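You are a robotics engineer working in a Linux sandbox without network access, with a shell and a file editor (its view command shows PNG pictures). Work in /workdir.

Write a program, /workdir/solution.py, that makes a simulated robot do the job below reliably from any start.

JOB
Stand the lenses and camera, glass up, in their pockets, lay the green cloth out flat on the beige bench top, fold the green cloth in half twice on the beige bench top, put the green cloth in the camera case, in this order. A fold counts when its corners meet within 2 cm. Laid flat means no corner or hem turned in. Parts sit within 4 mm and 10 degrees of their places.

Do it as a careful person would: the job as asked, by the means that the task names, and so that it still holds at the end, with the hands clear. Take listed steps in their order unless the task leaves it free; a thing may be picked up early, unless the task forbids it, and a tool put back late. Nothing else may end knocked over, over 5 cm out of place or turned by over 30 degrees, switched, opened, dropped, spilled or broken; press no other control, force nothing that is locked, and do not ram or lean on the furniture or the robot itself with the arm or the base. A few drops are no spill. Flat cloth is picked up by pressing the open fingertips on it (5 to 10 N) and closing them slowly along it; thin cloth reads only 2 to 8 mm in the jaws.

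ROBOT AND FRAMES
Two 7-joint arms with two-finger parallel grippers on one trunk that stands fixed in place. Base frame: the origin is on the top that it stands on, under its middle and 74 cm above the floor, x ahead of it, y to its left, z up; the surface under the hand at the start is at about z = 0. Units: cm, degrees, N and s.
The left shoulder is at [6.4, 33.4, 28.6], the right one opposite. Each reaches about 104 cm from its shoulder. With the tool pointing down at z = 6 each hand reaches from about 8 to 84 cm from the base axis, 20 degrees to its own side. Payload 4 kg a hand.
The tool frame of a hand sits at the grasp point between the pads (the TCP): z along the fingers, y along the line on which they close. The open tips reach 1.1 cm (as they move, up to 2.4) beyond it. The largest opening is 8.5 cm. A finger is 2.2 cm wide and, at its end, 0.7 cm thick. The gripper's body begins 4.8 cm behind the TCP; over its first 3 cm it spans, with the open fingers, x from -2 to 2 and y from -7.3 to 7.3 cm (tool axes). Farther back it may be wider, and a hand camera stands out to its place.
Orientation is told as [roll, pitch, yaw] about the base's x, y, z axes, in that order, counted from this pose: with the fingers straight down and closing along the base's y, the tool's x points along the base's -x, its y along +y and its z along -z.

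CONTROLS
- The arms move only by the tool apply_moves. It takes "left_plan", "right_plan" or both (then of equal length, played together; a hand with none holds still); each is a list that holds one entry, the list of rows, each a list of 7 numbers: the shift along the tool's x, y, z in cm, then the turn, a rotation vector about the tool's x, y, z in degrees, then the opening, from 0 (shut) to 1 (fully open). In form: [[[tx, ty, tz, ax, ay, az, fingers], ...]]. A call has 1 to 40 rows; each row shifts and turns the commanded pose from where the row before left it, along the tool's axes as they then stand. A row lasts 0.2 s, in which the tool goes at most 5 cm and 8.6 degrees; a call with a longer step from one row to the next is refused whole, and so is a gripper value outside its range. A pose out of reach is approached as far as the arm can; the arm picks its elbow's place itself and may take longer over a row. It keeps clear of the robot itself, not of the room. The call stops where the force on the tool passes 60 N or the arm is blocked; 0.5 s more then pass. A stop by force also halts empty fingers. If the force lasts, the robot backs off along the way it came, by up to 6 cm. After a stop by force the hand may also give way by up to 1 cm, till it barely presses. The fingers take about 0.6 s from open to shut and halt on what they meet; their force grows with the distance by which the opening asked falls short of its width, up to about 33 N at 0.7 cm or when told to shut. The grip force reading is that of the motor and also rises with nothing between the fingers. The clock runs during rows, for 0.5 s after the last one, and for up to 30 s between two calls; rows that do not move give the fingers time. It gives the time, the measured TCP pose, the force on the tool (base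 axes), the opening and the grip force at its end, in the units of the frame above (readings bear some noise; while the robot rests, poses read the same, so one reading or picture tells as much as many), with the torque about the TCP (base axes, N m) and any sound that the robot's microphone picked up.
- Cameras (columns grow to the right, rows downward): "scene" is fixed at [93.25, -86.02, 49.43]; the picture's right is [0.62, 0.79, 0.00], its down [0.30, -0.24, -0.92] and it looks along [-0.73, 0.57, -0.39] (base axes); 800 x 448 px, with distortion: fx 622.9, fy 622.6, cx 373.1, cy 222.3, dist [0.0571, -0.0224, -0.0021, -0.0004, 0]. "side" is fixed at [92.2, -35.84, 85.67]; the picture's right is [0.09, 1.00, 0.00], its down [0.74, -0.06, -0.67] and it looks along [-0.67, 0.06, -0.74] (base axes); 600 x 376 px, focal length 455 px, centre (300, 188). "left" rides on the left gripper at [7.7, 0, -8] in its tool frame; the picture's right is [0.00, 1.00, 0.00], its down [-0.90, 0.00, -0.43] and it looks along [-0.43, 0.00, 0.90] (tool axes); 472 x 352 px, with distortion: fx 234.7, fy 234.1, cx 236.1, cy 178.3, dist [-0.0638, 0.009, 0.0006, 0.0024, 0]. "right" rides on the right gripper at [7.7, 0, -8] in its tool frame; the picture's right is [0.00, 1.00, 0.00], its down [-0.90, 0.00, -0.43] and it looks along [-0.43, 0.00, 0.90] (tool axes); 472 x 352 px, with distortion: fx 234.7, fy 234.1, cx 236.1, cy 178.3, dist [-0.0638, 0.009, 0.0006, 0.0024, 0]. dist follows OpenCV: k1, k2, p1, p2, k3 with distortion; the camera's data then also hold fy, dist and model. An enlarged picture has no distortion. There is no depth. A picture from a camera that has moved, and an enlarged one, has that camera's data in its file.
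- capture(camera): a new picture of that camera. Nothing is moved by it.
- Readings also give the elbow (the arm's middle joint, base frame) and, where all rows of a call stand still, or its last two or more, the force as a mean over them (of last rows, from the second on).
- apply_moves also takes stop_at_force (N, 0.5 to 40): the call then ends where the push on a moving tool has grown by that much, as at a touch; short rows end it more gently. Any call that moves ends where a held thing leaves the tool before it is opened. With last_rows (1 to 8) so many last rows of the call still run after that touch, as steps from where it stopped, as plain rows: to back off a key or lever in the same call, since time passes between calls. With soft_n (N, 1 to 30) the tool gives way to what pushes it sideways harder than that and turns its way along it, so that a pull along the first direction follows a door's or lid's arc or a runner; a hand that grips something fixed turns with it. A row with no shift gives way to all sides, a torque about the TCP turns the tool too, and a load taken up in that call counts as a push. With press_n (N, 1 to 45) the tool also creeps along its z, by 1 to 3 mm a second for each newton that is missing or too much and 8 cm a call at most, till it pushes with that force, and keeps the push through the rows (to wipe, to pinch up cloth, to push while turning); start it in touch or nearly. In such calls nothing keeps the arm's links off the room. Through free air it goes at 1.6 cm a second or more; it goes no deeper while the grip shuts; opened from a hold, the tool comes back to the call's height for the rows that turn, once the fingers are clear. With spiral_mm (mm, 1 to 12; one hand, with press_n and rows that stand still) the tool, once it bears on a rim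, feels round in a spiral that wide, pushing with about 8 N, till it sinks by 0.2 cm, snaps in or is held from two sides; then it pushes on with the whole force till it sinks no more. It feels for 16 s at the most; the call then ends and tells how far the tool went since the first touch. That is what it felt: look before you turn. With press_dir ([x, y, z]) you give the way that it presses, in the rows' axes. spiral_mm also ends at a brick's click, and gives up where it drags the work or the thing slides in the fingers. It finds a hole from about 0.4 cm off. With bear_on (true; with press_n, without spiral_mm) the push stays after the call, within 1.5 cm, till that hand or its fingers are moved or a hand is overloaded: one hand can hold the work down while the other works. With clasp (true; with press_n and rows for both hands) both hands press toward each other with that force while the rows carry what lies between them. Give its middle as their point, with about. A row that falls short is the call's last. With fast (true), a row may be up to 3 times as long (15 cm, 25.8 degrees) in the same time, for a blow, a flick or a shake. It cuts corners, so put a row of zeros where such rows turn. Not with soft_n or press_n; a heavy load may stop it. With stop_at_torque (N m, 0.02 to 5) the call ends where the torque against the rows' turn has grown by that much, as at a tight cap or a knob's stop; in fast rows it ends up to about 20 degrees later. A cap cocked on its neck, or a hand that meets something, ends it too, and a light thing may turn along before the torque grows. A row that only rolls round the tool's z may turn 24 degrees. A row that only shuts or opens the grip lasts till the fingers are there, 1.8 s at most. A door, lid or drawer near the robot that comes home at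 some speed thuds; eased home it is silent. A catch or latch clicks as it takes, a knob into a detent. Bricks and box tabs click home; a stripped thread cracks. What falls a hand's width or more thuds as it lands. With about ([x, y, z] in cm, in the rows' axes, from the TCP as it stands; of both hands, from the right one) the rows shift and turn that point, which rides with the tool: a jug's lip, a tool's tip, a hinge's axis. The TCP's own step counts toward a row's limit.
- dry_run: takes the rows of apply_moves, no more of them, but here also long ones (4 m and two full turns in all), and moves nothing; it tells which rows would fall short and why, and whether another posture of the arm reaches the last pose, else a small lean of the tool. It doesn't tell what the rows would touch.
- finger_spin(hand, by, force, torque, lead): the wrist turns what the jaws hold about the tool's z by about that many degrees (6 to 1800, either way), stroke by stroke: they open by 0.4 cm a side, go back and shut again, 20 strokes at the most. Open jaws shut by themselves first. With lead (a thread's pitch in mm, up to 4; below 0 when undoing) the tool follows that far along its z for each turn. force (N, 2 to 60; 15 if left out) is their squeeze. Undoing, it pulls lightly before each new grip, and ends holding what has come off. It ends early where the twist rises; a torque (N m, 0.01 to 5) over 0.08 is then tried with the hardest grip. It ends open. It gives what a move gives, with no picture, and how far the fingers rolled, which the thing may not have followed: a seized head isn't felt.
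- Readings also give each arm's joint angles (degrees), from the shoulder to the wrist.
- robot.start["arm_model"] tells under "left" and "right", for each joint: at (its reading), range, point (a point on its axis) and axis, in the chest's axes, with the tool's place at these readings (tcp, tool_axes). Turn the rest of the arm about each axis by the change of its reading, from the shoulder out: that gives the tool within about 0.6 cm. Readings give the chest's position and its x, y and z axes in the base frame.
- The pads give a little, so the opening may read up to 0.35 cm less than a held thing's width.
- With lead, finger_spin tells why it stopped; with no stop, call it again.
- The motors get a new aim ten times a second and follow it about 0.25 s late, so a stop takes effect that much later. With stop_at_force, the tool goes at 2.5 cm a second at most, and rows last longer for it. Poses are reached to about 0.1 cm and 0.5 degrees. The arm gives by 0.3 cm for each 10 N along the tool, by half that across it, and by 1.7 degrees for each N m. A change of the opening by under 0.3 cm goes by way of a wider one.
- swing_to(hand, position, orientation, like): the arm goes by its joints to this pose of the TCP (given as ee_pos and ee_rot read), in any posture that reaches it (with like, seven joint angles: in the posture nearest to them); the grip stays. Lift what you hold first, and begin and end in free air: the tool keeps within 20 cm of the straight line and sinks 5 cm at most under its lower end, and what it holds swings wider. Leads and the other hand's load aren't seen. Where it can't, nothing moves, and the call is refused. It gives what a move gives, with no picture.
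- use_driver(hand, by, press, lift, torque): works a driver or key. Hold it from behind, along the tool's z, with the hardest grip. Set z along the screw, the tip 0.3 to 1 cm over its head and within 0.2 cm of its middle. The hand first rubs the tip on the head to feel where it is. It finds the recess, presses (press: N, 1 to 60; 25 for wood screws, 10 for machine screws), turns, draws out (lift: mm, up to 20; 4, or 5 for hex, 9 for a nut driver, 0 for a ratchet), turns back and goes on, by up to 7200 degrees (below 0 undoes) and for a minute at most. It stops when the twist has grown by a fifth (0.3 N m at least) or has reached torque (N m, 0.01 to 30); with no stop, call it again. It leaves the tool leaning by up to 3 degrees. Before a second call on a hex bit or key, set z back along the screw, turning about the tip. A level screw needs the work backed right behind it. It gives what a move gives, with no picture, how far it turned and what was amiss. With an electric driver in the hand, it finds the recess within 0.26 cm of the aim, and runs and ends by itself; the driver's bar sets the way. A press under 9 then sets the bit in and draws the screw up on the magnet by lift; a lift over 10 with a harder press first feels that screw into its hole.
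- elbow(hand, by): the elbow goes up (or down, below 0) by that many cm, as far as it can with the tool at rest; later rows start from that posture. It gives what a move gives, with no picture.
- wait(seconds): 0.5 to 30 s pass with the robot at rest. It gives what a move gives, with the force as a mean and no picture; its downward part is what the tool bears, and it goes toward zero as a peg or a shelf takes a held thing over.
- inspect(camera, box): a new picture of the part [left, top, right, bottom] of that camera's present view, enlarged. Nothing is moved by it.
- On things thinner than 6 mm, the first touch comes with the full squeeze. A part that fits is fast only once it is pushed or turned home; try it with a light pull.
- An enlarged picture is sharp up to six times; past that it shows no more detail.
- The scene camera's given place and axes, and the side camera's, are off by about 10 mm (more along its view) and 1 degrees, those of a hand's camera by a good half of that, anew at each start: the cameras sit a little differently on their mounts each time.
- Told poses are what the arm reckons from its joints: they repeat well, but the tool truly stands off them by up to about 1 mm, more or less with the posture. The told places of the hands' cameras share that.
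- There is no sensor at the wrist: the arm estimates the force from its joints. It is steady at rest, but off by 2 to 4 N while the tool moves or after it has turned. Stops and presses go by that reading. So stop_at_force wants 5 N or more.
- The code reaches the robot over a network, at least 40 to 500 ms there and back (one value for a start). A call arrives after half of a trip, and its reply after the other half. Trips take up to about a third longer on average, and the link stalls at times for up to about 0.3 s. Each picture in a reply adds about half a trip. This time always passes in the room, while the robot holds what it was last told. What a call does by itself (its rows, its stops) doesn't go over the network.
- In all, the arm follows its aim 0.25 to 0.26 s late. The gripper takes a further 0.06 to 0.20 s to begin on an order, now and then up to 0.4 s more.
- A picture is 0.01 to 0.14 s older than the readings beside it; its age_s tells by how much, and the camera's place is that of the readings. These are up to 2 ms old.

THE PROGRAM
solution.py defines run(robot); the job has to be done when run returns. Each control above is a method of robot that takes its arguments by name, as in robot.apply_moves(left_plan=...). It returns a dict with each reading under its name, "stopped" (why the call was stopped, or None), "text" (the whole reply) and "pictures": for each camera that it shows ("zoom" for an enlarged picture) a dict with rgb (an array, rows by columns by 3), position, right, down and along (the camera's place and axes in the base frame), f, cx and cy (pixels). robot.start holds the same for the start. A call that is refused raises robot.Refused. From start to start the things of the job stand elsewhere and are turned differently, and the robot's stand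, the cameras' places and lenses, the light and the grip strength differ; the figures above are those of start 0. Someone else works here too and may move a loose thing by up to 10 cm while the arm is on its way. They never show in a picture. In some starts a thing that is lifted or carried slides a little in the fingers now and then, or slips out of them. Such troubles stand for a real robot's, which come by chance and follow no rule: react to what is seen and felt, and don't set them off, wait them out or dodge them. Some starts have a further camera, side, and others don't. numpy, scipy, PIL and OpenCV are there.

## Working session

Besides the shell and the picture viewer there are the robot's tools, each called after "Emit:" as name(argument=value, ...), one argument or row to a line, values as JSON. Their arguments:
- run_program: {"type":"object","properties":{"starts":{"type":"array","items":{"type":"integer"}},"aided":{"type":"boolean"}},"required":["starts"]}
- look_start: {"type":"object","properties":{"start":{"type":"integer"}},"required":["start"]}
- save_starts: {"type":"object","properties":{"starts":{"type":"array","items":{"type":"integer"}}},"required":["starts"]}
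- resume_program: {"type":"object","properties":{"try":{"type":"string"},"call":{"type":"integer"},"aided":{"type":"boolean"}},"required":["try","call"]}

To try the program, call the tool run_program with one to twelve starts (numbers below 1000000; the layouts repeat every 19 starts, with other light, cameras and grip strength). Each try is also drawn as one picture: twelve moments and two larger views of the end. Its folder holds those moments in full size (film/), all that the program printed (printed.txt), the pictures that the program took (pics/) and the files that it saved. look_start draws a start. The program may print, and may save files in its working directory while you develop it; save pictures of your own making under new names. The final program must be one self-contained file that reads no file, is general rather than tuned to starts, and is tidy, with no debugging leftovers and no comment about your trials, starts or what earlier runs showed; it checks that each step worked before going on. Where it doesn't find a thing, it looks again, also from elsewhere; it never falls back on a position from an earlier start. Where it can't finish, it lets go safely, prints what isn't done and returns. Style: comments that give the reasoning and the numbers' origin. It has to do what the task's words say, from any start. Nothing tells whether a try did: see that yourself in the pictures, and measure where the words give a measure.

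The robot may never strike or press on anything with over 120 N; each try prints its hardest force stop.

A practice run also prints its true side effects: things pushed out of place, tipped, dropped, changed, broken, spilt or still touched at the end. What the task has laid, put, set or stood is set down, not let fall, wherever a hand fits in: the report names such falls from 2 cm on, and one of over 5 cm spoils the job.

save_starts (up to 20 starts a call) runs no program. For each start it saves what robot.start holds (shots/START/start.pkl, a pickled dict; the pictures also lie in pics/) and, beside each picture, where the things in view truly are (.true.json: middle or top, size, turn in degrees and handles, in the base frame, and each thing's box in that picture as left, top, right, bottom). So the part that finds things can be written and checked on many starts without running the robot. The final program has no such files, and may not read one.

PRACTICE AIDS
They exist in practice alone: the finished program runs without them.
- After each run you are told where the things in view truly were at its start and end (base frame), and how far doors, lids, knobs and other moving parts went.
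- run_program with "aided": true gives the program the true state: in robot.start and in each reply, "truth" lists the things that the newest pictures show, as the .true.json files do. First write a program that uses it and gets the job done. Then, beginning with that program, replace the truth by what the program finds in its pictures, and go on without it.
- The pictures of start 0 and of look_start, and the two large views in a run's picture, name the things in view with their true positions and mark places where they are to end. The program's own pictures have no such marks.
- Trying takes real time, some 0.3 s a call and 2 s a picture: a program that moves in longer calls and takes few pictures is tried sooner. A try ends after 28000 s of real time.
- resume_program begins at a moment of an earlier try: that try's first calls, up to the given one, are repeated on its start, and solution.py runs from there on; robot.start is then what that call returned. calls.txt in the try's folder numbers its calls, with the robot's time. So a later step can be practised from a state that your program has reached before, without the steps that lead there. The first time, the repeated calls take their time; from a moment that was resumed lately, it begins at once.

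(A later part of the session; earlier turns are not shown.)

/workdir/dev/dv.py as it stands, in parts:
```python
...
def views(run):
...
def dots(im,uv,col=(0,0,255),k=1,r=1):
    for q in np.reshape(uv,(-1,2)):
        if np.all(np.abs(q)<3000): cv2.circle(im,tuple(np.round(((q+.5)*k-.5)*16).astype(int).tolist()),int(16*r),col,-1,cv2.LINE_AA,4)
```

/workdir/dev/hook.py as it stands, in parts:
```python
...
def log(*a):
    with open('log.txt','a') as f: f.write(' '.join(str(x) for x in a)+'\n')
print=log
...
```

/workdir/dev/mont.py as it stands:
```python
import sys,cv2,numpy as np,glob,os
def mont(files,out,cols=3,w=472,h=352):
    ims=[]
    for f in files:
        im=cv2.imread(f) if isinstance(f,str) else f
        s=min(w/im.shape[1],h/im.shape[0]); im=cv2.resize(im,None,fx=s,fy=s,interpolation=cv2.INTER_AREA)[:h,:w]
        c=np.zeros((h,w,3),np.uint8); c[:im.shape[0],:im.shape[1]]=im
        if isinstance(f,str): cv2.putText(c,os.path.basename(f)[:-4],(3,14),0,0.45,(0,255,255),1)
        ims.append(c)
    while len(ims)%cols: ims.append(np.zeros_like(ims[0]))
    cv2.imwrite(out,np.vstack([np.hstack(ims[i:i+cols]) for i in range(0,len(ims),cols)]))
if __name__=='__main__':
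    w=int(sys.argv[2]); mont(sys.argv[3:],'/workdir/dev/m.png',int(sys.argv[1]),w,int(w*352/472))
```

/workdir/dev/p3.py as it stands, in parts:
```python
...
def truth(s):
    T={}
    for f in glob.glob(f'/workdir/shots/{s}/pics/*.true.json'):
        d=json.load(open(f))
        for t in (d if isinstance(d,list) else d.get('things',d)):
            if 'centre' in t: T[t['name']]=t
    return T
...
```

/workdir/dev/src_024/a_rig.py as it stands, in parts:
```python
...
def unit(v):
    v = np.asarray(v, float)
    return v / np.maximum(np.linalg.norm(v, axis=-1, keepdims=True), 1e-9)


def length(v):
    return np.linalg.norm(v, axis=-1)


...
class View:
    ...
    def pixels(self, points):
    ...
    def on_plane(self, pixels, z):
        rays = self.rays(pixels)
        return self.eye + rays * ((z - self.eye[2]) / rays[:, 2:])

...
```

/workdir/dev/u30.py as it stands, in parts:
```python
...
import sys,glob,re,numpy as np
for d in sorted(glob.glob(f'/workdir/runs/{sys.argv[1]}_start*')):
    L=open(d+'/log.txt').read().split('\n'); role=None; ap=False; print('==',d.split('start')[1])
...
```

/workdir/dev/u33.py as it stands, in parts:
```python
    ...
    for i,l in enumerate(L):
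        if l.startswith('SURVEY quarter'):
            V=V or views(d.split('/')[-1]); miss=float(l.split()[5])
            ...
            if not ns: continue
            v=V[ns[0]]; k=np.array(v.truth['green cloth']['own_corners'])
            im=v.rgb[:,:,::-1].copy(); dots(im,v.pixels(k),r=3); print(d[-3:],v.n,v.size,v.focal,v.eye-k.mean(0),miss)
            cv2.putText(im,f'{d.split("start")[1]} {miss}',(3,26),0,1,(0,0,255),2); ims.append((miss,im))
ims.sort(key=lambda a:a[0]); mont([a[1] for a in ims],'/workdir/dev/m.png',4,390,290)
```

View /workdir/dev/m.png

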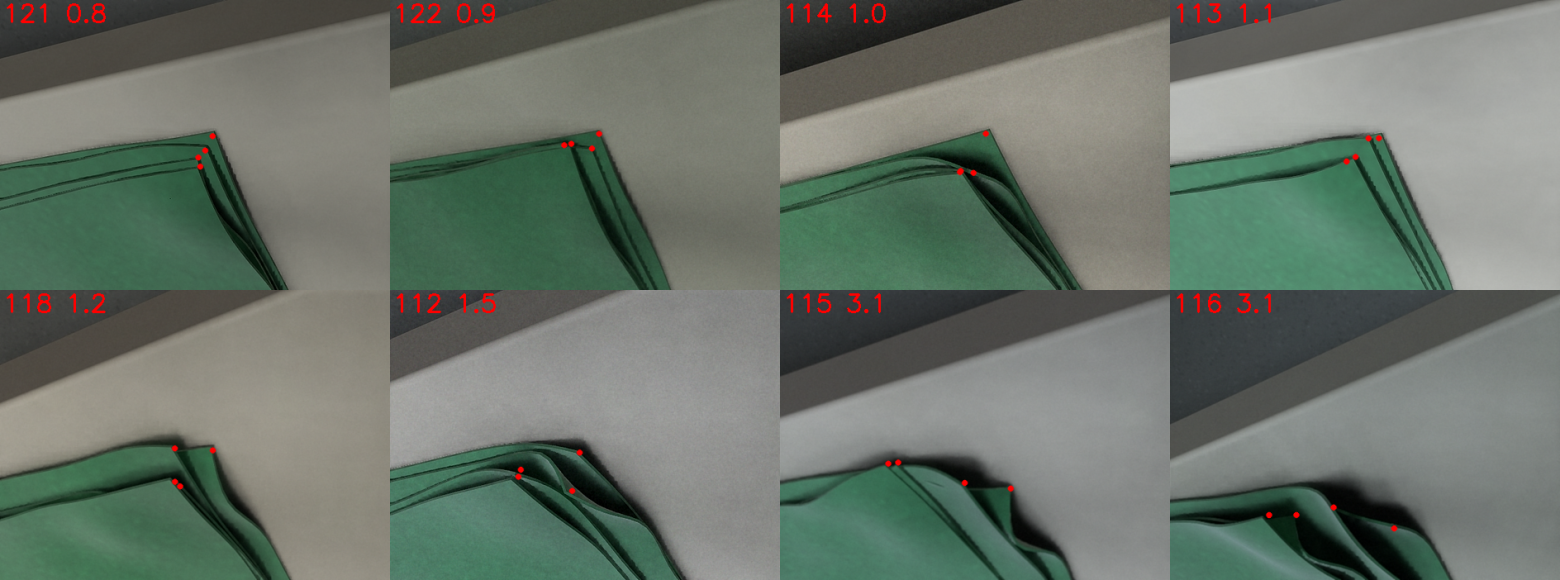

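```bash
cd /workdir/dev; for r in 022 023 024; do for d in ../runs/${r}_start*; do echo -n "${d##*/}: "; grep '^SURVEY' $d/log.txt | awk '{ if ($2=="halve"||$2=="quarter"||$2=="pack") printf "%s>%s(%s) ", substr($2,1,3),$4,$6; else printf "%s>%s ", substr($2,1,3),$4}'; echo; done; done; grep -h -B1 '^SURVEY pack' ../runs/02[234]_start*/log.txt | cut -c1-150 | grep -v '^--'
```

```text
022_start112: hea>0 sha>1 hal>2(0.3) qua>3(1.5) pac>4(1.2) 
022_start113: hea>0 sha>1 hal>2(0.5) qua>3(1.1) pac>4(1.2) 
022_start114: hea>0 sha>1 hal>2(0.5) qua>3(1.0) pac>4(1.0) 
022_start115: hea>0 sha>0 lay>1 hal>2(1.2) qua>3(3.1) pac>0(2.7) 
022_start116: hea>0 sha>0 lay>1 hal>2(1.6) qua>0(3.1) 
022_start117: hea>0 sha>0 sha>0 
022_start118: hea>0 sha>0 lay>1 hal>2(0.9) qua>3(1.2) pac>0(1.2) 
022_start119: hea>0 sha>0 lay>0 lay>0 sha>0 
022_start120: hea>0 sha>0 sha>0 
022_start121: hea>0 sha>1 hal>2(0.6) qua>3(0.8) pac>4(1.3) 
022_start122: hea>0 sha>1 hal>2(0.5) qua>3(0.9) pac>4(0.8) 
022_start123: hea>0 sha>0 sha>0 
023_start124: hea>0 sha>1 tur>1 hal>2(0.4) qua>3(1.4) pac>0(1.7) sha>0 sha>0 sha>0 lay>1 hal>2(0.9) qua>3(3.5) pac>0(2.8) 
023_start125: hea>0 sha>0 lay>0 lay>1 hal>2(1.3) qua>3(1.7) sha>0 lay>1 hal>2(1.2) qua>3(1.3) pac>4(1.4) 
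023_start126: hea>0 sha>1 tur>1 hal>2(0.3) qua>0(2.0) sha>0 sha>1 hal>2(0.7) qua>3(1.4) pac>0(1.6) 
023_start127: hea>0 sha>1 hal>2(0.5) qua>3(2.0) sha>0 sha>0 tur>0 lay>0 sha>0 lay>1 hal>2(3.1) qua>3(3.8) pac>0(3.3) 
023_start128: hea>0 sha>0 lay>0 lay>1 hal>2(0.4) qua>3(1.2) pac>4(1.2) 
023_start129: hea>0 sha>1 hal>2(0.6) qua>3(1.3) sha>0 sha>1 hal>2(0.9) qua>3(1.6) pac>4(1.7) 
023_start130: hea>0 sha>0 lay>1 hal>2(1.3) qua>3(1.2) pac>4(2.3) 
023_start135: hea>0 sha>1 tur>1 hal>2(1.2) qua>3(1.0) pac>4(1.3) 
023_start136: hea>0 sha>0 tur>0 lay>1 hal>2(1.2) qua>0(1.7) sha>0 sha>0 lay>1 hal>2(0.6) qua>3(1.1) pac>4(1.3) 
023_start138: hea>0 sha>0 lay>0 lay>1 hal>2(2.1) qua>3(3.4) sha>0 sha>1 hal>2(0.8) qua>3(1.9) pac>0(2.3) sha>0 
023_start139: hea>0 sha>0 lay>1 hal>2(1.5) qua>3(1.9) pac>0(2.6) sha>0 sha>0 lay>1 hal>2(1.4) qua>3(2.4) pac>0(2.6) 
023_start142: hea>0 sha>0 sha>0 sha>0 sha>0 sha>0 sha>0 
024_start143: hea>0 sha>1 tur>9 tur>9 tur>9 tur>0 sha>0 sha>0 tur>9 tur>9 tur>9 tur>0 
024_start144: hea>0 sha>1 tur>9 tur>9 tur>9 tur>0 sha>0 sha>0 
024_start145: hea>0 sha>1 hal>2(0.9) qua>0(0.8) sha>0 sha>0 
024_start146: hea>0 sha>1 tur>9 tur>9 tur>9 tur>0 lay>0 lay>0 sha>0 tur>9 tur>9 tur>9 tur>0 
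024_start147: hea>0 sha>0 tur>9 tur>9 tur>9 tur>0 sha>0 sha>0 tur>9 tur>9 tur>9 tur>0 
024_start148: hea>0 sha>0 tur>9 tur>9 tur>9 tur>0 sha>0 tur>9 tur>9 tur>9 tur>0 sha>0 
024_start149: hea>0 sha>0 sha>0 tur>9 tur>9 tur>9 tur>0 lay>0 lay>0 sha>0 
024_start150: hea>0 sha>0 tur>9 tur>9 tur>9 tur>0 sha>0 sha>0 sha>0 
024_start151: hea>0 sha>1 hal>2(0.4) qua>3(1.1) pac>4(1.7) 
024_start152: hea>0 sha>0 tur>9 tur>9 tur>9 tur>0 lay>0 lay>0 sha>0 tur>0 lay>0 lay>0 sha>0 tur>0 lay>0 lay>0 sha>0 tur>0 lay>0 lay>0 sha>0 tur>0 lay>0 lay>0 sha>0 tur>0 lay>0 
024_start155: hea>0 sha>0 tur>9 tur>9 tur>9 tur>0 sha>0 sha>0 tur>9 tur>9 tur>9 tur>0 
024_start161: hea>0 sha>0 sha>0 sha>0 
CLOTH [[31.0, -1.4, 2.2], [31.5, -0.6, 2.4], [31.1, -0.4, 1.7], [31.3, -1.5, 2.2]] 2.9 0.26 
SURVEY pack -> 4 miss 1.2 area 329 gaps [0.54 1.28 0.03 0.15] sides [19.   18.29 17.97 17.77] wav 0.98 [[30.8, 0.2], [30.4, -18.8], [48.7, -17.9], [48
CLOTH [[31.5, 29.5, 1.7], [30.7, 30.1, 1.5], [30.8, 30.4, 1.4], [31.6, 29.8, 1.7]] 2.8 0.25 
SURVEY pack -> 4 miss 1.2 area 327 gaps [0.21 0.57 0.12 0.24] sides [18.   17.97 18.39 18.06] wav 0.41 [[30.6, 30.3], [30.6, 12.3], [48.6, 12.3], [48.
CLOTH [[31.1, -0.3, 1.9], [30.9, -0.5, 1.9], [30.6, -0.3, 1.4], [31.4, -0.2, 2.0]] 2.8 0.26 
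SURVEY pack -> 4 miss 1.0 area 323 gaps [0.32 0.33 0.17 0.21] sides [18.06 17.74 18.19 17.91] wav 0.34 [[30.6, 0.0], [31.7, -18.0], [49.4, -16.9], [48
CLOTH [[31.0, -2.5, 1.7], [32.5, -0.6, 1.4], [31.5, -1.0, 2.0], [30.8, -2.7, 1.7]] 3.5 0.27 
SURVEY pack -> 0 miss 2.7 area 341 gaps [0.65 1.31 0.06 0.23] sides [20.29 17.78 18.44 18.2 ] wav 1.15 [[31.0, -0.3], [29.9, -20.6], [47.7, -20.4], [4
CLOTH [[31.3, -0.6, 2.5], [30.9, -0.3, 1.4], [30.5, -0.8, 2.0], [31.3, -0.9, 2.3]] 5.4 0.24 
SURVEY pack -> 0 miss 1.2 area 317 gaps [0.65 0.51 0.08 0.26] sides [19.3  14.92 18.51 18.82] wav 0.67 [[30.0, -0.0], [33.3, -19.0], [48.2, -18.2], [4
CLOTH [[31.2, 29.9, 1.6], [30.9, 29.9, 1.5], [30.5, 29.9, 1.4], [31.7, 30.1, 1.7]] 2.8 0.26 
SURVEY pack -> 4 miss 1.3 area 326 gaps [0.48 0.16 0.06 0.07] sides [17.95 17.79 18.18 17.87] wav 0.39 [[30.5, 30.4], [31.1, 12.4], [48.9, 12.9], [48.
CLOTH [[31.0, 29.4, 1.6], [31.3, 30.0, 1.5], [31.0, 30.2, 1.4], [31.5, 29.7, 1.6]] 2.7 0.26 
SURVEY pack -> 4 miss 0.8 area 323 gaps [0.2  0.67 0.1  0.14] sides [18.31 17.83 18.11 17.74] wav 0.53 [[30.9, 30.2], [30.4, 11.9], [48.3, 11.9], [48.
CLOTH [[31.0, -0.8, 2.3], [31.3, -0.8, 1.5], [32.0, 0.5, 1.8], [32.2, 0.0, 1.7]] 3.1 0.27 
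SURVEY pack -> 0 miss 1.7 area 344 gaps [1.36 0.49 0.08 0.2 ] sides [19.22 18.15 18.34 18.82] wav 1.15 [[30.5, 1.0], [30.1, -18.2], [48.3, -19.0], [49
CLOTH [[33.1, -1.1, 3.2], [33.3, -0.3, 2.3], [31.1, -0.2, 1.4], [30.9, -1.1, 1.4]] 3.4 0.26 
SURVEY pack -> 0 miss 2.8 area 338 gaps [1.4  0.07 0.04 0.24] sides [19.24 17.81 18.34 18.3 ] wav 1.16 [[31.1, 1.4], [29.3, -17.8], [47.0, -20.0], [49
CLOTH [[31.2, 0.0, 2.0], [31.8, -0.2, 1.9], [30.8, -0.9, 1.4], [30.6, -1.0, 2.0]] 2.8 0.26 
SURVEY pack -> 4 miss 1.4 area 332 gaps [1.04 0.19 0.06 0.24] sides [18.84 17.6  18.27 18.3 ] wav 0.69 [[30.0, 0.3], [31.3, -18.5], [48.8, -17.7], [48
CLOTH [[30.7, 29.4, 1.4], [31.7, 30.5, 2.0], [31.3, 30.4, 1.9], [30.4, 29.7, 1.5]] 3.6 0.26 
SURVEY pack -> 0 miss 1.6 area 336 gaps [1.23 0.21 0.13 0.27] sides [19.45 17.71 18.28 17.86] wav 0.84 [[30.2, 31.4], [30.5, 11.9], [48.2, 12.3], [48.
CLOTH [[30.7, -0.6, 1.8], [32.4, 0.2, 1.4], [33.5, -1.7, 3.1], [31.0, -0.9, 1.6]] 3.3 0.26 
SURVEY pack -> 0 miss 3.3 area 337 gaps [1.36 0.09 0.31 0.4 ] sides [19.17 17.83 18.63 18.66] wav 0.95 [[30.7, 0.9], [30.4, -18.2], [48.2, -18.8], [49
CLOTH [[31.6, 29.9, 2.0], [31.0, 29.2, 1.4], [31.2, 29.3, 1.4], [31.5, 30.0, 2.1]] 2.7 0.26 
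SURVEY pack -> 4 miss 1.2 area 331 gaps [0.8  0.11 0.1  0.15] sides [18.61 17.57 18.25 18.17] wav 0.66 [[30.5, 30.4], [31.1, 11.8], [48.6, 11.8], [48.
CLOTH [[32.3, 0.5, 1.5], [32.4, 0.1, 2.4], [31.6, -0.1, 1.4], [31.1, -0.4, 2.4]] 3.5 0.26 
SURVEY pack -> 4 miss 1.7 area 333 gaps [1.04 0.2  0.19 0.19] sides [18.24 17.98 18.22 18.64] wav 0.77 [[30.8, 0.9], [30.0, -17.3], [47.9, -18.8], [49
CLOTH [[32.1, -0.1, 2.8], [32.1, -1.8, 1.3], [31.4, -1.0, 2.7], [32.0, -0.5, 2.7]] 3.0 0.26 
SURVEY pack -> 4 miss 2.3 area 331 gaps [0.73 0.24 0.09 0.27] sides [18.62 17.75 18.28 18.02] wav 0.35 [[31.0, 0.5], [30.8, -18.1], [48.6, -18.7], [49
CLOTH [[30.7, -0.3, 1.5], [31.8, -0.2, 1.4], [31.7, 0.4, 1.7], [31.8, 0.3, 1.6]] 3.1 0.26 
SURVEY pack -> 4 miss 1.3 area 336 gaps [1.06 0.56 0.15 0.38] sides [18.72 17.97 18.2  18.86] wav 0.80 [[30.6, 1.0], [30.0, -17.7], [47.9, -18.8], [49
CLOTH [[31.8, 29.9, 1.6], [30.8, 29.2, 2.1], [31.1, 29.1, 1.4], [31.9, 29.8, 1.7]] 2.7 0.27 
SURVEY pack -> 4 miss 1.3 area 335 gaps [0.99 0.13 0.08 0.21] sides [18.75 17.75 18.1  18.54] wav 0.75 [[30.2, 30.4], [31.2, 11.7], [49.0, 12.4], [48.
CLOTH [[32.1, 0.2, 2.8], [32.7, 0.0, 2.3], [30.6, -1.0, 2.2], [32.0, -0.3, 2.1]] 3.5 0.27 
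SURVEY pack -> 0 miss 2.3 area 342 gaps [1.28 0.27 0.08 0.25] sides [19.12 17.24 18.29 19.08] wav 1.03 [[30.6, 1.0], [31.0, -18.1], [48.3, -18.5], [49
CLOTH [[31.9, 0.2, 3.1], [32.1, -1.6, 1.3], [30.6, -1.0, 2.5], [32.3, -0.3, 2.5]] 3.3 0.26 
SURVEY pack -> 0 miss 2.6 area 342 gaps [1.35 0.13 0.07 0.28] sides [19.51 17.69 18.16 19.06] wav 1.14 [[30.2, 1.3], [30.7, -18.2], [48.4, -18.5], [49
CLOTH [[30.9, -0.9, 1.4], [33.4, -1.4, 1.6], [32.1, 0.2, 2.4], [31.2, -0.8, 1.4]] 4.3 0.25 
SURVEY pack -> 0 miss 2.6 area 334 gaps [1.28 1.13 0.07 0.16] sides [18.71 17.79 18.29 18.57] wav 1.03 [[30.7, 1.2], [29.6, -17.5], [47.3, -19.6], [49
CLOTH [[31.6, 29.4, 1.7], [30.5, 29.2, 2.1], [30.4, 29.4, 1.4], [31.9, 30.0, 1.7]] 3.0 0.25 
SURVEY pack -> 4 miss 1.7 area 334 gaps [0.84 0.08 0.09 0.09] sides [18.35 17.77 18.35 18.27] wav 0.75 [[30.2, 30.3], [31.0, 12.0], [48.7, 12.3], [48.
```

```bash
cd /workdir/dev; cat ed.py; cat mock.py | head -70; cat mk.sh; grep -n "def sample\|def plane_grid\|def circle\|def within" -A5 ../src/b_case.py ../src/c_parts.py
```

```text
def sub(f,pairs):
    f='/workdir/'+(f if '/' in f else 'src/'+f); s=open(f).read()
    for a,b in pairs:
        assert s.count(a)==1,(f,a,s.count(a))
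        s=s.replace(a,b)
    open(f,'w').write(s)
def between(f,a,b,new):
    f='/workdir/'+(f if '/' in f else 'src/'+f); s=open(f).read(); i=s.index(a); j=s.index(b,i); open(f,'w').write(s[:i]+new+s[j:])
# kinematic stand-in: checks that the cloth code runs, and its strain / clearance along every row
import sys,os; os.chdir('/tmp')
src=open('/workdir/solution.py').read(); exec(compile(src,'solution.py','exec'))
import builtins; P=builtins.print
CY=float(sys.argv[1]); LAY=int(sys.argv[2]); layout=lambda:LAY
def log(*a):
    if str(a[0]).startswith(('EXC','Look','VARI','END','SURV','The','Not','All')) or len(sys.argv)>3: P(*a[:4] if a[0]=='SURVEY' else a)
print=log
class R:
    class Refused(Exception): pass
    def __init__(s):
        s.p={'left':(np.array([33,41,36.]),tool_axes(190)),'right':(np.array([33,-54,36.]),tool_axes(140))}; s.w={h:8.5 for h in HANDS}
        pic=dict(rgb=np.zeros((352,472,3),np.uint8),f=235,cx=236,cy=176); s.pics={'left':pic,'right':pic,'zoom':pic}; s.start=s.st(); s.n=0
    def st(s):
        d=dict(stopped=None,text='',clock=0,pictures=s.pics)
        for h in HANDS: d.update({h+'_ee_pos':s.p[h][0],h+'_ee_rot':Rotation.from_matrix(s.p[h][1]@DOWN).as_euler('xyz',degrees=True),h+'_width':max(s.w[h],.25),h+'_force':np.zeros(3),h+'_elbow':[0,0,99],h+'_gripper_force':30})
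        return d
    def capture(s,**k): return s.st()
    inspect=capture
    def apply_moves(s,**k):
        n=len(next(v for a,v in k.items() if a.endswith('plan'))[0]); worst={h:0 for h in HANDS}; gap=99; room=99; s.n+=1; q={}
        for i in range(n):
            for h in HANDS:
                if h+'_plan' in k:
                    r=np.array(k[h+'_plan'][0][i]); p,a=s.p[h]; assert length(r[:3])<=5 and length(r[3:6])<=8.6,r
                    s.p[h]=p+a@r[:3],a@turn(r[3:6],length(r[3:6])); s.w[h]=r[6]*8.5
                    if strain(h,*s.p[h])>worst[h]: worst[h]=strain(h,*s.p[h]); q[h]=(s.p[h][0].round(),np.round(posture(h,*s.p[h])) if worst[h]<9 else None)
                    pts=posed(hand_skin(round(s.w[h],1)),s.p[h]); room=min(room,REL.room(pts+99*np.outer(pts[:,0]>58,UP),0.2))
            B=[arm_balls(h,*s.p[h],s.w[h]) for h in HANDS]; G=length(B[0][0][:,None]-B[1][0])-B[0][1][:,None]-B[1][1]
            if G.min()<gap: gap=G.min(); i0,i1=np.unravel_index(G.argmin(),G.shape); where=(int(i0),B[0][0][i0].round(),int(i1),B[1][0][i1].round(),s.p['left'][0].round(),lean_and_yaw(s.p['left'][1])[0].round())
        for h in HANDS:
            if h+'_plan' in k and s.w[h]==0 and abs(sum(r[5] for r in k[h+'_plan'][0]))>60: P('  roll',s.n,h,round(sum(r[5] for r in k[h+'_plan'][0])))
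        if max(worst.values())>1.02 or gap<2 or room<-0.1:
            import traceback
            P('  !',s.n,[f.name for f in traceback.extract_stack()[3:-4]][-4:],{h:(round(w,2),*q[h]) for h,w in worst.items() if w>1.02},'gap %.1f room %.1f'%(gap,room),where if gap<2 else '')
        return s.st()
Rig.look=_look
def gb(self):
    global REL
    self.case=Case(36.5,CY,0); self.parts={n:self.seat(n) for n in SHAPES}; REL=self.relief()
Scene.get_bearings=gb; Scene.check_pockets=Scene.measure_case=lambda s,h:s.travel(h,viewpoint(h,s.case.strip().mean(0),27,15,180)); Stowing.run=lambda s:None
front_edge=lambda *a:57.5
Outline.shift_in=lambda *a:np.zeros(3)
class FV:
    size=np.array([9999,9999])
    def on_plane(s,r,z): return np.c_[r-200,np.zeros(len(r))]
def poly(c):
    c=np.array(c,float)[:,:2]; return Outline(FV(),np.vstack([np.linspace(a,b,int(length(b-a)*10),endpoint=False) for a,b in zip(c,np.roll(c,-1,0))])+200)
S=dict(n=0,poly=[(15,CY-70),(30,CY-72),(40,CY-60),(22,CY-56)])
_rel=Fingers.release
def rel(self,hands,*a,**k):
    l,r=self.tip('left'),self.tip('right'); u=unit(at_height(r-l,0)); w=np.cross(UP,u); S['n']+=1; n=S['n']; m=(l+r)/2
    if len(hands)==1 and n>1: m=r; u=heading(-90); w=heading(0)
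    W,D=(33,35.1) if n==2 else (35.1,35.1) if n<4 else (35.1,17.4) if n==4 else (17.4,17.2)
    if n not in(5,6): S['poly']=[l,r,l+20*u+27*w] if n==1 else [m+a*W/2*u+(b*D-1.6)*w for a,b in ((-1,0),(1,0),(1,1),(-1,1))]
    _rel(self,hands,*a,**k)
Fingers.release=rel
_see=Folding.see; Folding.outline_in=lambda *a:None
def see(self,hand,m,d):
    _see(self,hand,m,d)
    if hand=='left': t=self.fingers.tip('right'); return poly([t,t+(21,4,0),t+(27,12,0),t+(18,15,0)])
    return poly(S['poly'])
Folding.see=see
if hasattr(Fingers,'slide'):
    _sl=Fingers.slide
    def sl(self,o,spot,across,shift,turned):
        _sl(self,o,spot,across,shift,turned); S['poly']=[spot+shift+turn(UP,turned)@(at_height(q,0)-spot) for q in S['poly']]
    Fingers.slide=sl
    def cb(self,hand,*a):
        y=self.left_y; S['poly']=[(38.5,y),(38.5,y-17.5),(56,y-17.5),(56,y)]
#!/bin/bash
# mk.sh "CY LAY" "CY LAY" [from-pattern]
export OMP_NUM_THREADS=1; cd /workdir/dev
(python3 mock.py $1 v >/tmp/m0.txt 2>&1) & (python3 mock.py $2 v >/tmp/m1.txt 2>&1); wait
for f in /tmp/m0.txt /tmp/m1.txt; do grep -v "^   #" $f | sed -E 's/^take.*\} /take /; s/np.float64//g; s/array//g' | cut -c1-260 | grep -v "^pinch\|^tail\|^apex\|^HELD\|^stret\|^take\|^beyond\|^clamp\|roll" | sed '/SURVEY pack/q' | sed -n "/${3:-SURVEY}/,\$p"; echo; done
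../src/b_case.py:5:def sample(image, pixels):
../src/b_case.py-6-    """The image's values at these pixels, interpolated."""
../src/b_case.py-7-    flat = pixels.reshape(-1, pixels.shape[-2], 2).astype(np.float32)
../src/b_case.py-8-    values = cv2.remap(image, flat, None, cv2.INTER_LINEAR, borderMode=cv2.BORDER_REPLICATE)
../src/b_case.py-9-    return values.reshape(pixels.shape[:-1] + image.shape[2:])
../src/b_case.py-10-
--
../src/b_case.py:12:def plane_grid(low, high, step, z):
../src/b_case.py-13-    x, y = np.meshgrid(*(np.arange(low[k], high[k], step) for k in (0, 1)), indexing="ij")
../src/b_case.py-14-    return np.dstack([x, y, np.full_like(x, z)])
../src/b_case.py-15-
../src/b_case.py-16-
../src/b_case.py-17-def find_edges(view, points, tangents, reach, falling=False):
--
../src/b_case.py:80:def within(points, low, high, margin=0.0):
../src/b_case.py-81-    return np.all((points[..., :2] > np.subtract(low, margin))
../src/b_case.py-82-                  & (points[..., :2] < np.add(high, margin)), axis=-1)
../src/b_case.py-83-
../src/b_case.py-84-
../src/b_case.py-85-# ---------------------------------------------------------------- the case
--
../src/c_parts.py:14:def circle(radius, z, count):
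../src/c_parts.py-15-    angles = np.arange(count) * 2 * np.pi / count
../src/c_parts.py-16-    return np.c_[radius * np.cos(angles), radius * np.sin(angles), np.full(count, z)]
../src/c_parts.py-17-
../src/c_parts.py-18-
../src/c_parts.py-19-@functools.lru_cache(None)
```

```bash
cd /workdir/dev; cat > u34.py <<'E'
from dv import *
def top_face(view, inside, T):
    light = np.log(cv2.GaussianBlur(view.smooth[..., 1], (0, 0), 1.0))
    lines = cv2.morphologyEx(light, cv2.MORPH_GRADIENT, np.ones((7, 7))) > T
    labels = ndimage.label(~cv2.dilate(lines.astype(np.uint8), np.ones((5, 5))).astype(bool))[0]
    column, row = np.clip(view.pixels(inside), 0, view.size - 1).astype(int)
    return labels == labels[row, column]
ims=[]
for d in sorted(glob.glob(f'/workdir/runs/{sys.argv[1]}_start*')):
    L=open(d+'/log.txt').read().split('\n'); V=None
    for i,l in enumerate(L):
        if l.startswith('SURVEY quarter'):
            V=V or views(d.split('/')[-1]); miss=float(l.split()[5]); c=np.array(eval(l[l.index('[['):])); q=np.r_[c[2],0]; inw=unit(np.r_[c[0]-c[2],0])
            ns=[int(m.split()[1]) for m in L[i-4:i+8] if m.startswith('   view') and 'right' in m and V[int(m.split()[1])].focal[0]>500]
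            if not ns: continue
            v=V[ns[0]]; k=np.array(v.truth['green cloth']['own_corners']); out=[]
            for T in (.08,.2,.15,.11):
                f=top_face(v,q+3.8*inw,T); out.append(length(v.on_plane(np.argwhere(f)[:,::-1],.4)-q).min())
            im=v.rgb[:,:,::-1].copy(); im[f,2]=150; dots(im,v.pixels(k),r=3); dots(im,v.pixels(q),(255,0,0),r=3); print(d[-3:],v.n,miss,np.array(out))
            cv2.putText(im,f'{d.split("start")[1]} {miss}',(3,26),0,1,(0,0,255),2); ims.append((miss,im))
ims.sort(key=lambda a:a[0]); mont([a[1] for a in ims],'/workdir/dev/m.png',4,390,290)
E
python3 u34.py 022
```

```text
112 35 1.5 [0.41 0.42 0.41 0.41]
113 36 1.1 [1.38 1.29 1.29 1.31]
114 35 1.0 [1.6  1.58 1.59 1.6 ]
115 41 3.1 [0.65 0.8  0.76 0.69]
116 39 3.1 [1.14 1.23 1.21 1.19]
118 38 1.2 [2.05 2.02 2.02 2.05]
121 35 0.8 [1.3  1.25 1.28 1.28]
122 39 0.9 [1.1  1.01 1.03 1.03]
```

View /workdir/dev/m.png

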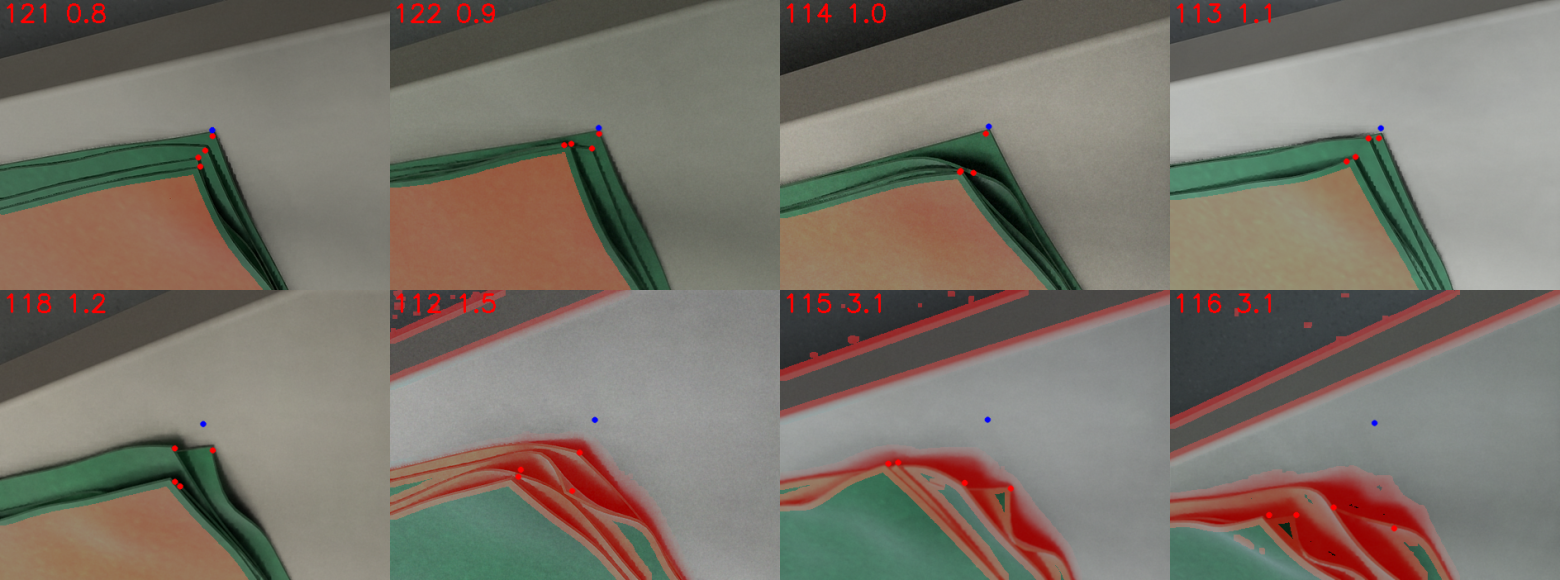

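```bash
cd /workdir; grep -n 'print(' src/*.py | cut -c1-170; sed -n '70,200p' dev/mock.py
```

```text
src/a_rig.py:29:            print(f"Trouble: {trouble}.")
src/d_clothsee.py:84:        print("shift_in", shifts[best], wrong[best], 0.01 * usable.sum())
src/e_scene.py:136:        print("calibrated", hand, case.pose, share, rig.mount[hand])
src/e_scene.py:168:            print("case", case.pose, share)
src/e_scene.py:186:            print("pocket", name, self.parts[name].middle - seat.middle, self.parts[name].tilt, share)
src/f_stow.py:79:                print(f"Looking again: {trouble}")
src/f_stow.py:97:            print("found", {name: (part.middle, round(part.tilt)) for name, part in scene.parts.items()})
src/f_stow.py:147:        print("shift", goal.name, hand, shift.cost, shift.grip.slant, shift.opening, goal.middle)
src/f_stow.py:173:        print("close", seen.middle, seen.middle - part.middle, seen.tilt, share)
src/f_stow.py:207:        print("held", seen.middle, seen.middle - held.middle, seen.tilt, share)
src/f_stow.py:225:        print("short", rig.pose(hand)[0][2] - pose[0][2])
src/f_stow.py:240:            print("case near", case.pose, share)
src/g_pinch.py:89:        print("take", pinches, cost, [lean_and_yaw(poses[hand][1]) for hand in pinches])
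src/g_pinch.py:139:            print("pinch", hand, self.rig.width(hand), self.rig.squeeze(hand), self.tip(hand))
src/g_pinch.py:146:                print("regrip", rig.width(hand), rig.squeeze(hand))
src/g_pinch.py:186:        print("clamp", "right", rig.width("right"), rig.squeeze("right"), self.tip("right"))
src/h_cloth.py:57:                print(f"Looking again: {trouble}.")
src/h_cloth.py:170:        print("stretched", length(fingers.tip("right") - fingers.tip("left")))
src/h_cloth.py:203:            print("beyond", corner[0] - self.edge_x, outline.points[:, 0].max() - self.edge_x)
src/h_cloth.py:237:        print("apex", apex, length(apex.place - fingers.tip("left")))
src/h_cloth.py:258:            print("tail", tail)
src/h_cloth.py:341:        print("BELOW", left, right)
src/i_main.py:9:        print("Nothing is done: the case wasn't found.")
src/i_main.py:25:    print("Not done: " + "; ".join(undone) + "." if undone else "All done.")
        y=self.left_y; S['poly']=[(38.5,y),(38.5,y-17.5),(56,y-17.5),(56,y)]
        return np.array([56,y-17.5*(hand=='right'),0])
    Folding.corner_below=cb
Folding.spin=False; _j=Folding.judge
def jj(self,o):
    s=_j(self,o); self.forced=True; return s
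Folding.judge=jj
if hasattr(Fingers,'turn_round'):
    _tr=Fingers.turn_round
    def tr(self,o,g,out): _tr(self,o,g,out); S['poly']=[g+24.8*heading(45+90*k) for k in range(4)]; S['n']=3
    Fingers.turn_round=tr
zoom=lambda *a,**k:None
cl=lambda:dict(own_corners=np.zeros((4,3)))
Folding.ROUNDS=7
run(R())
```

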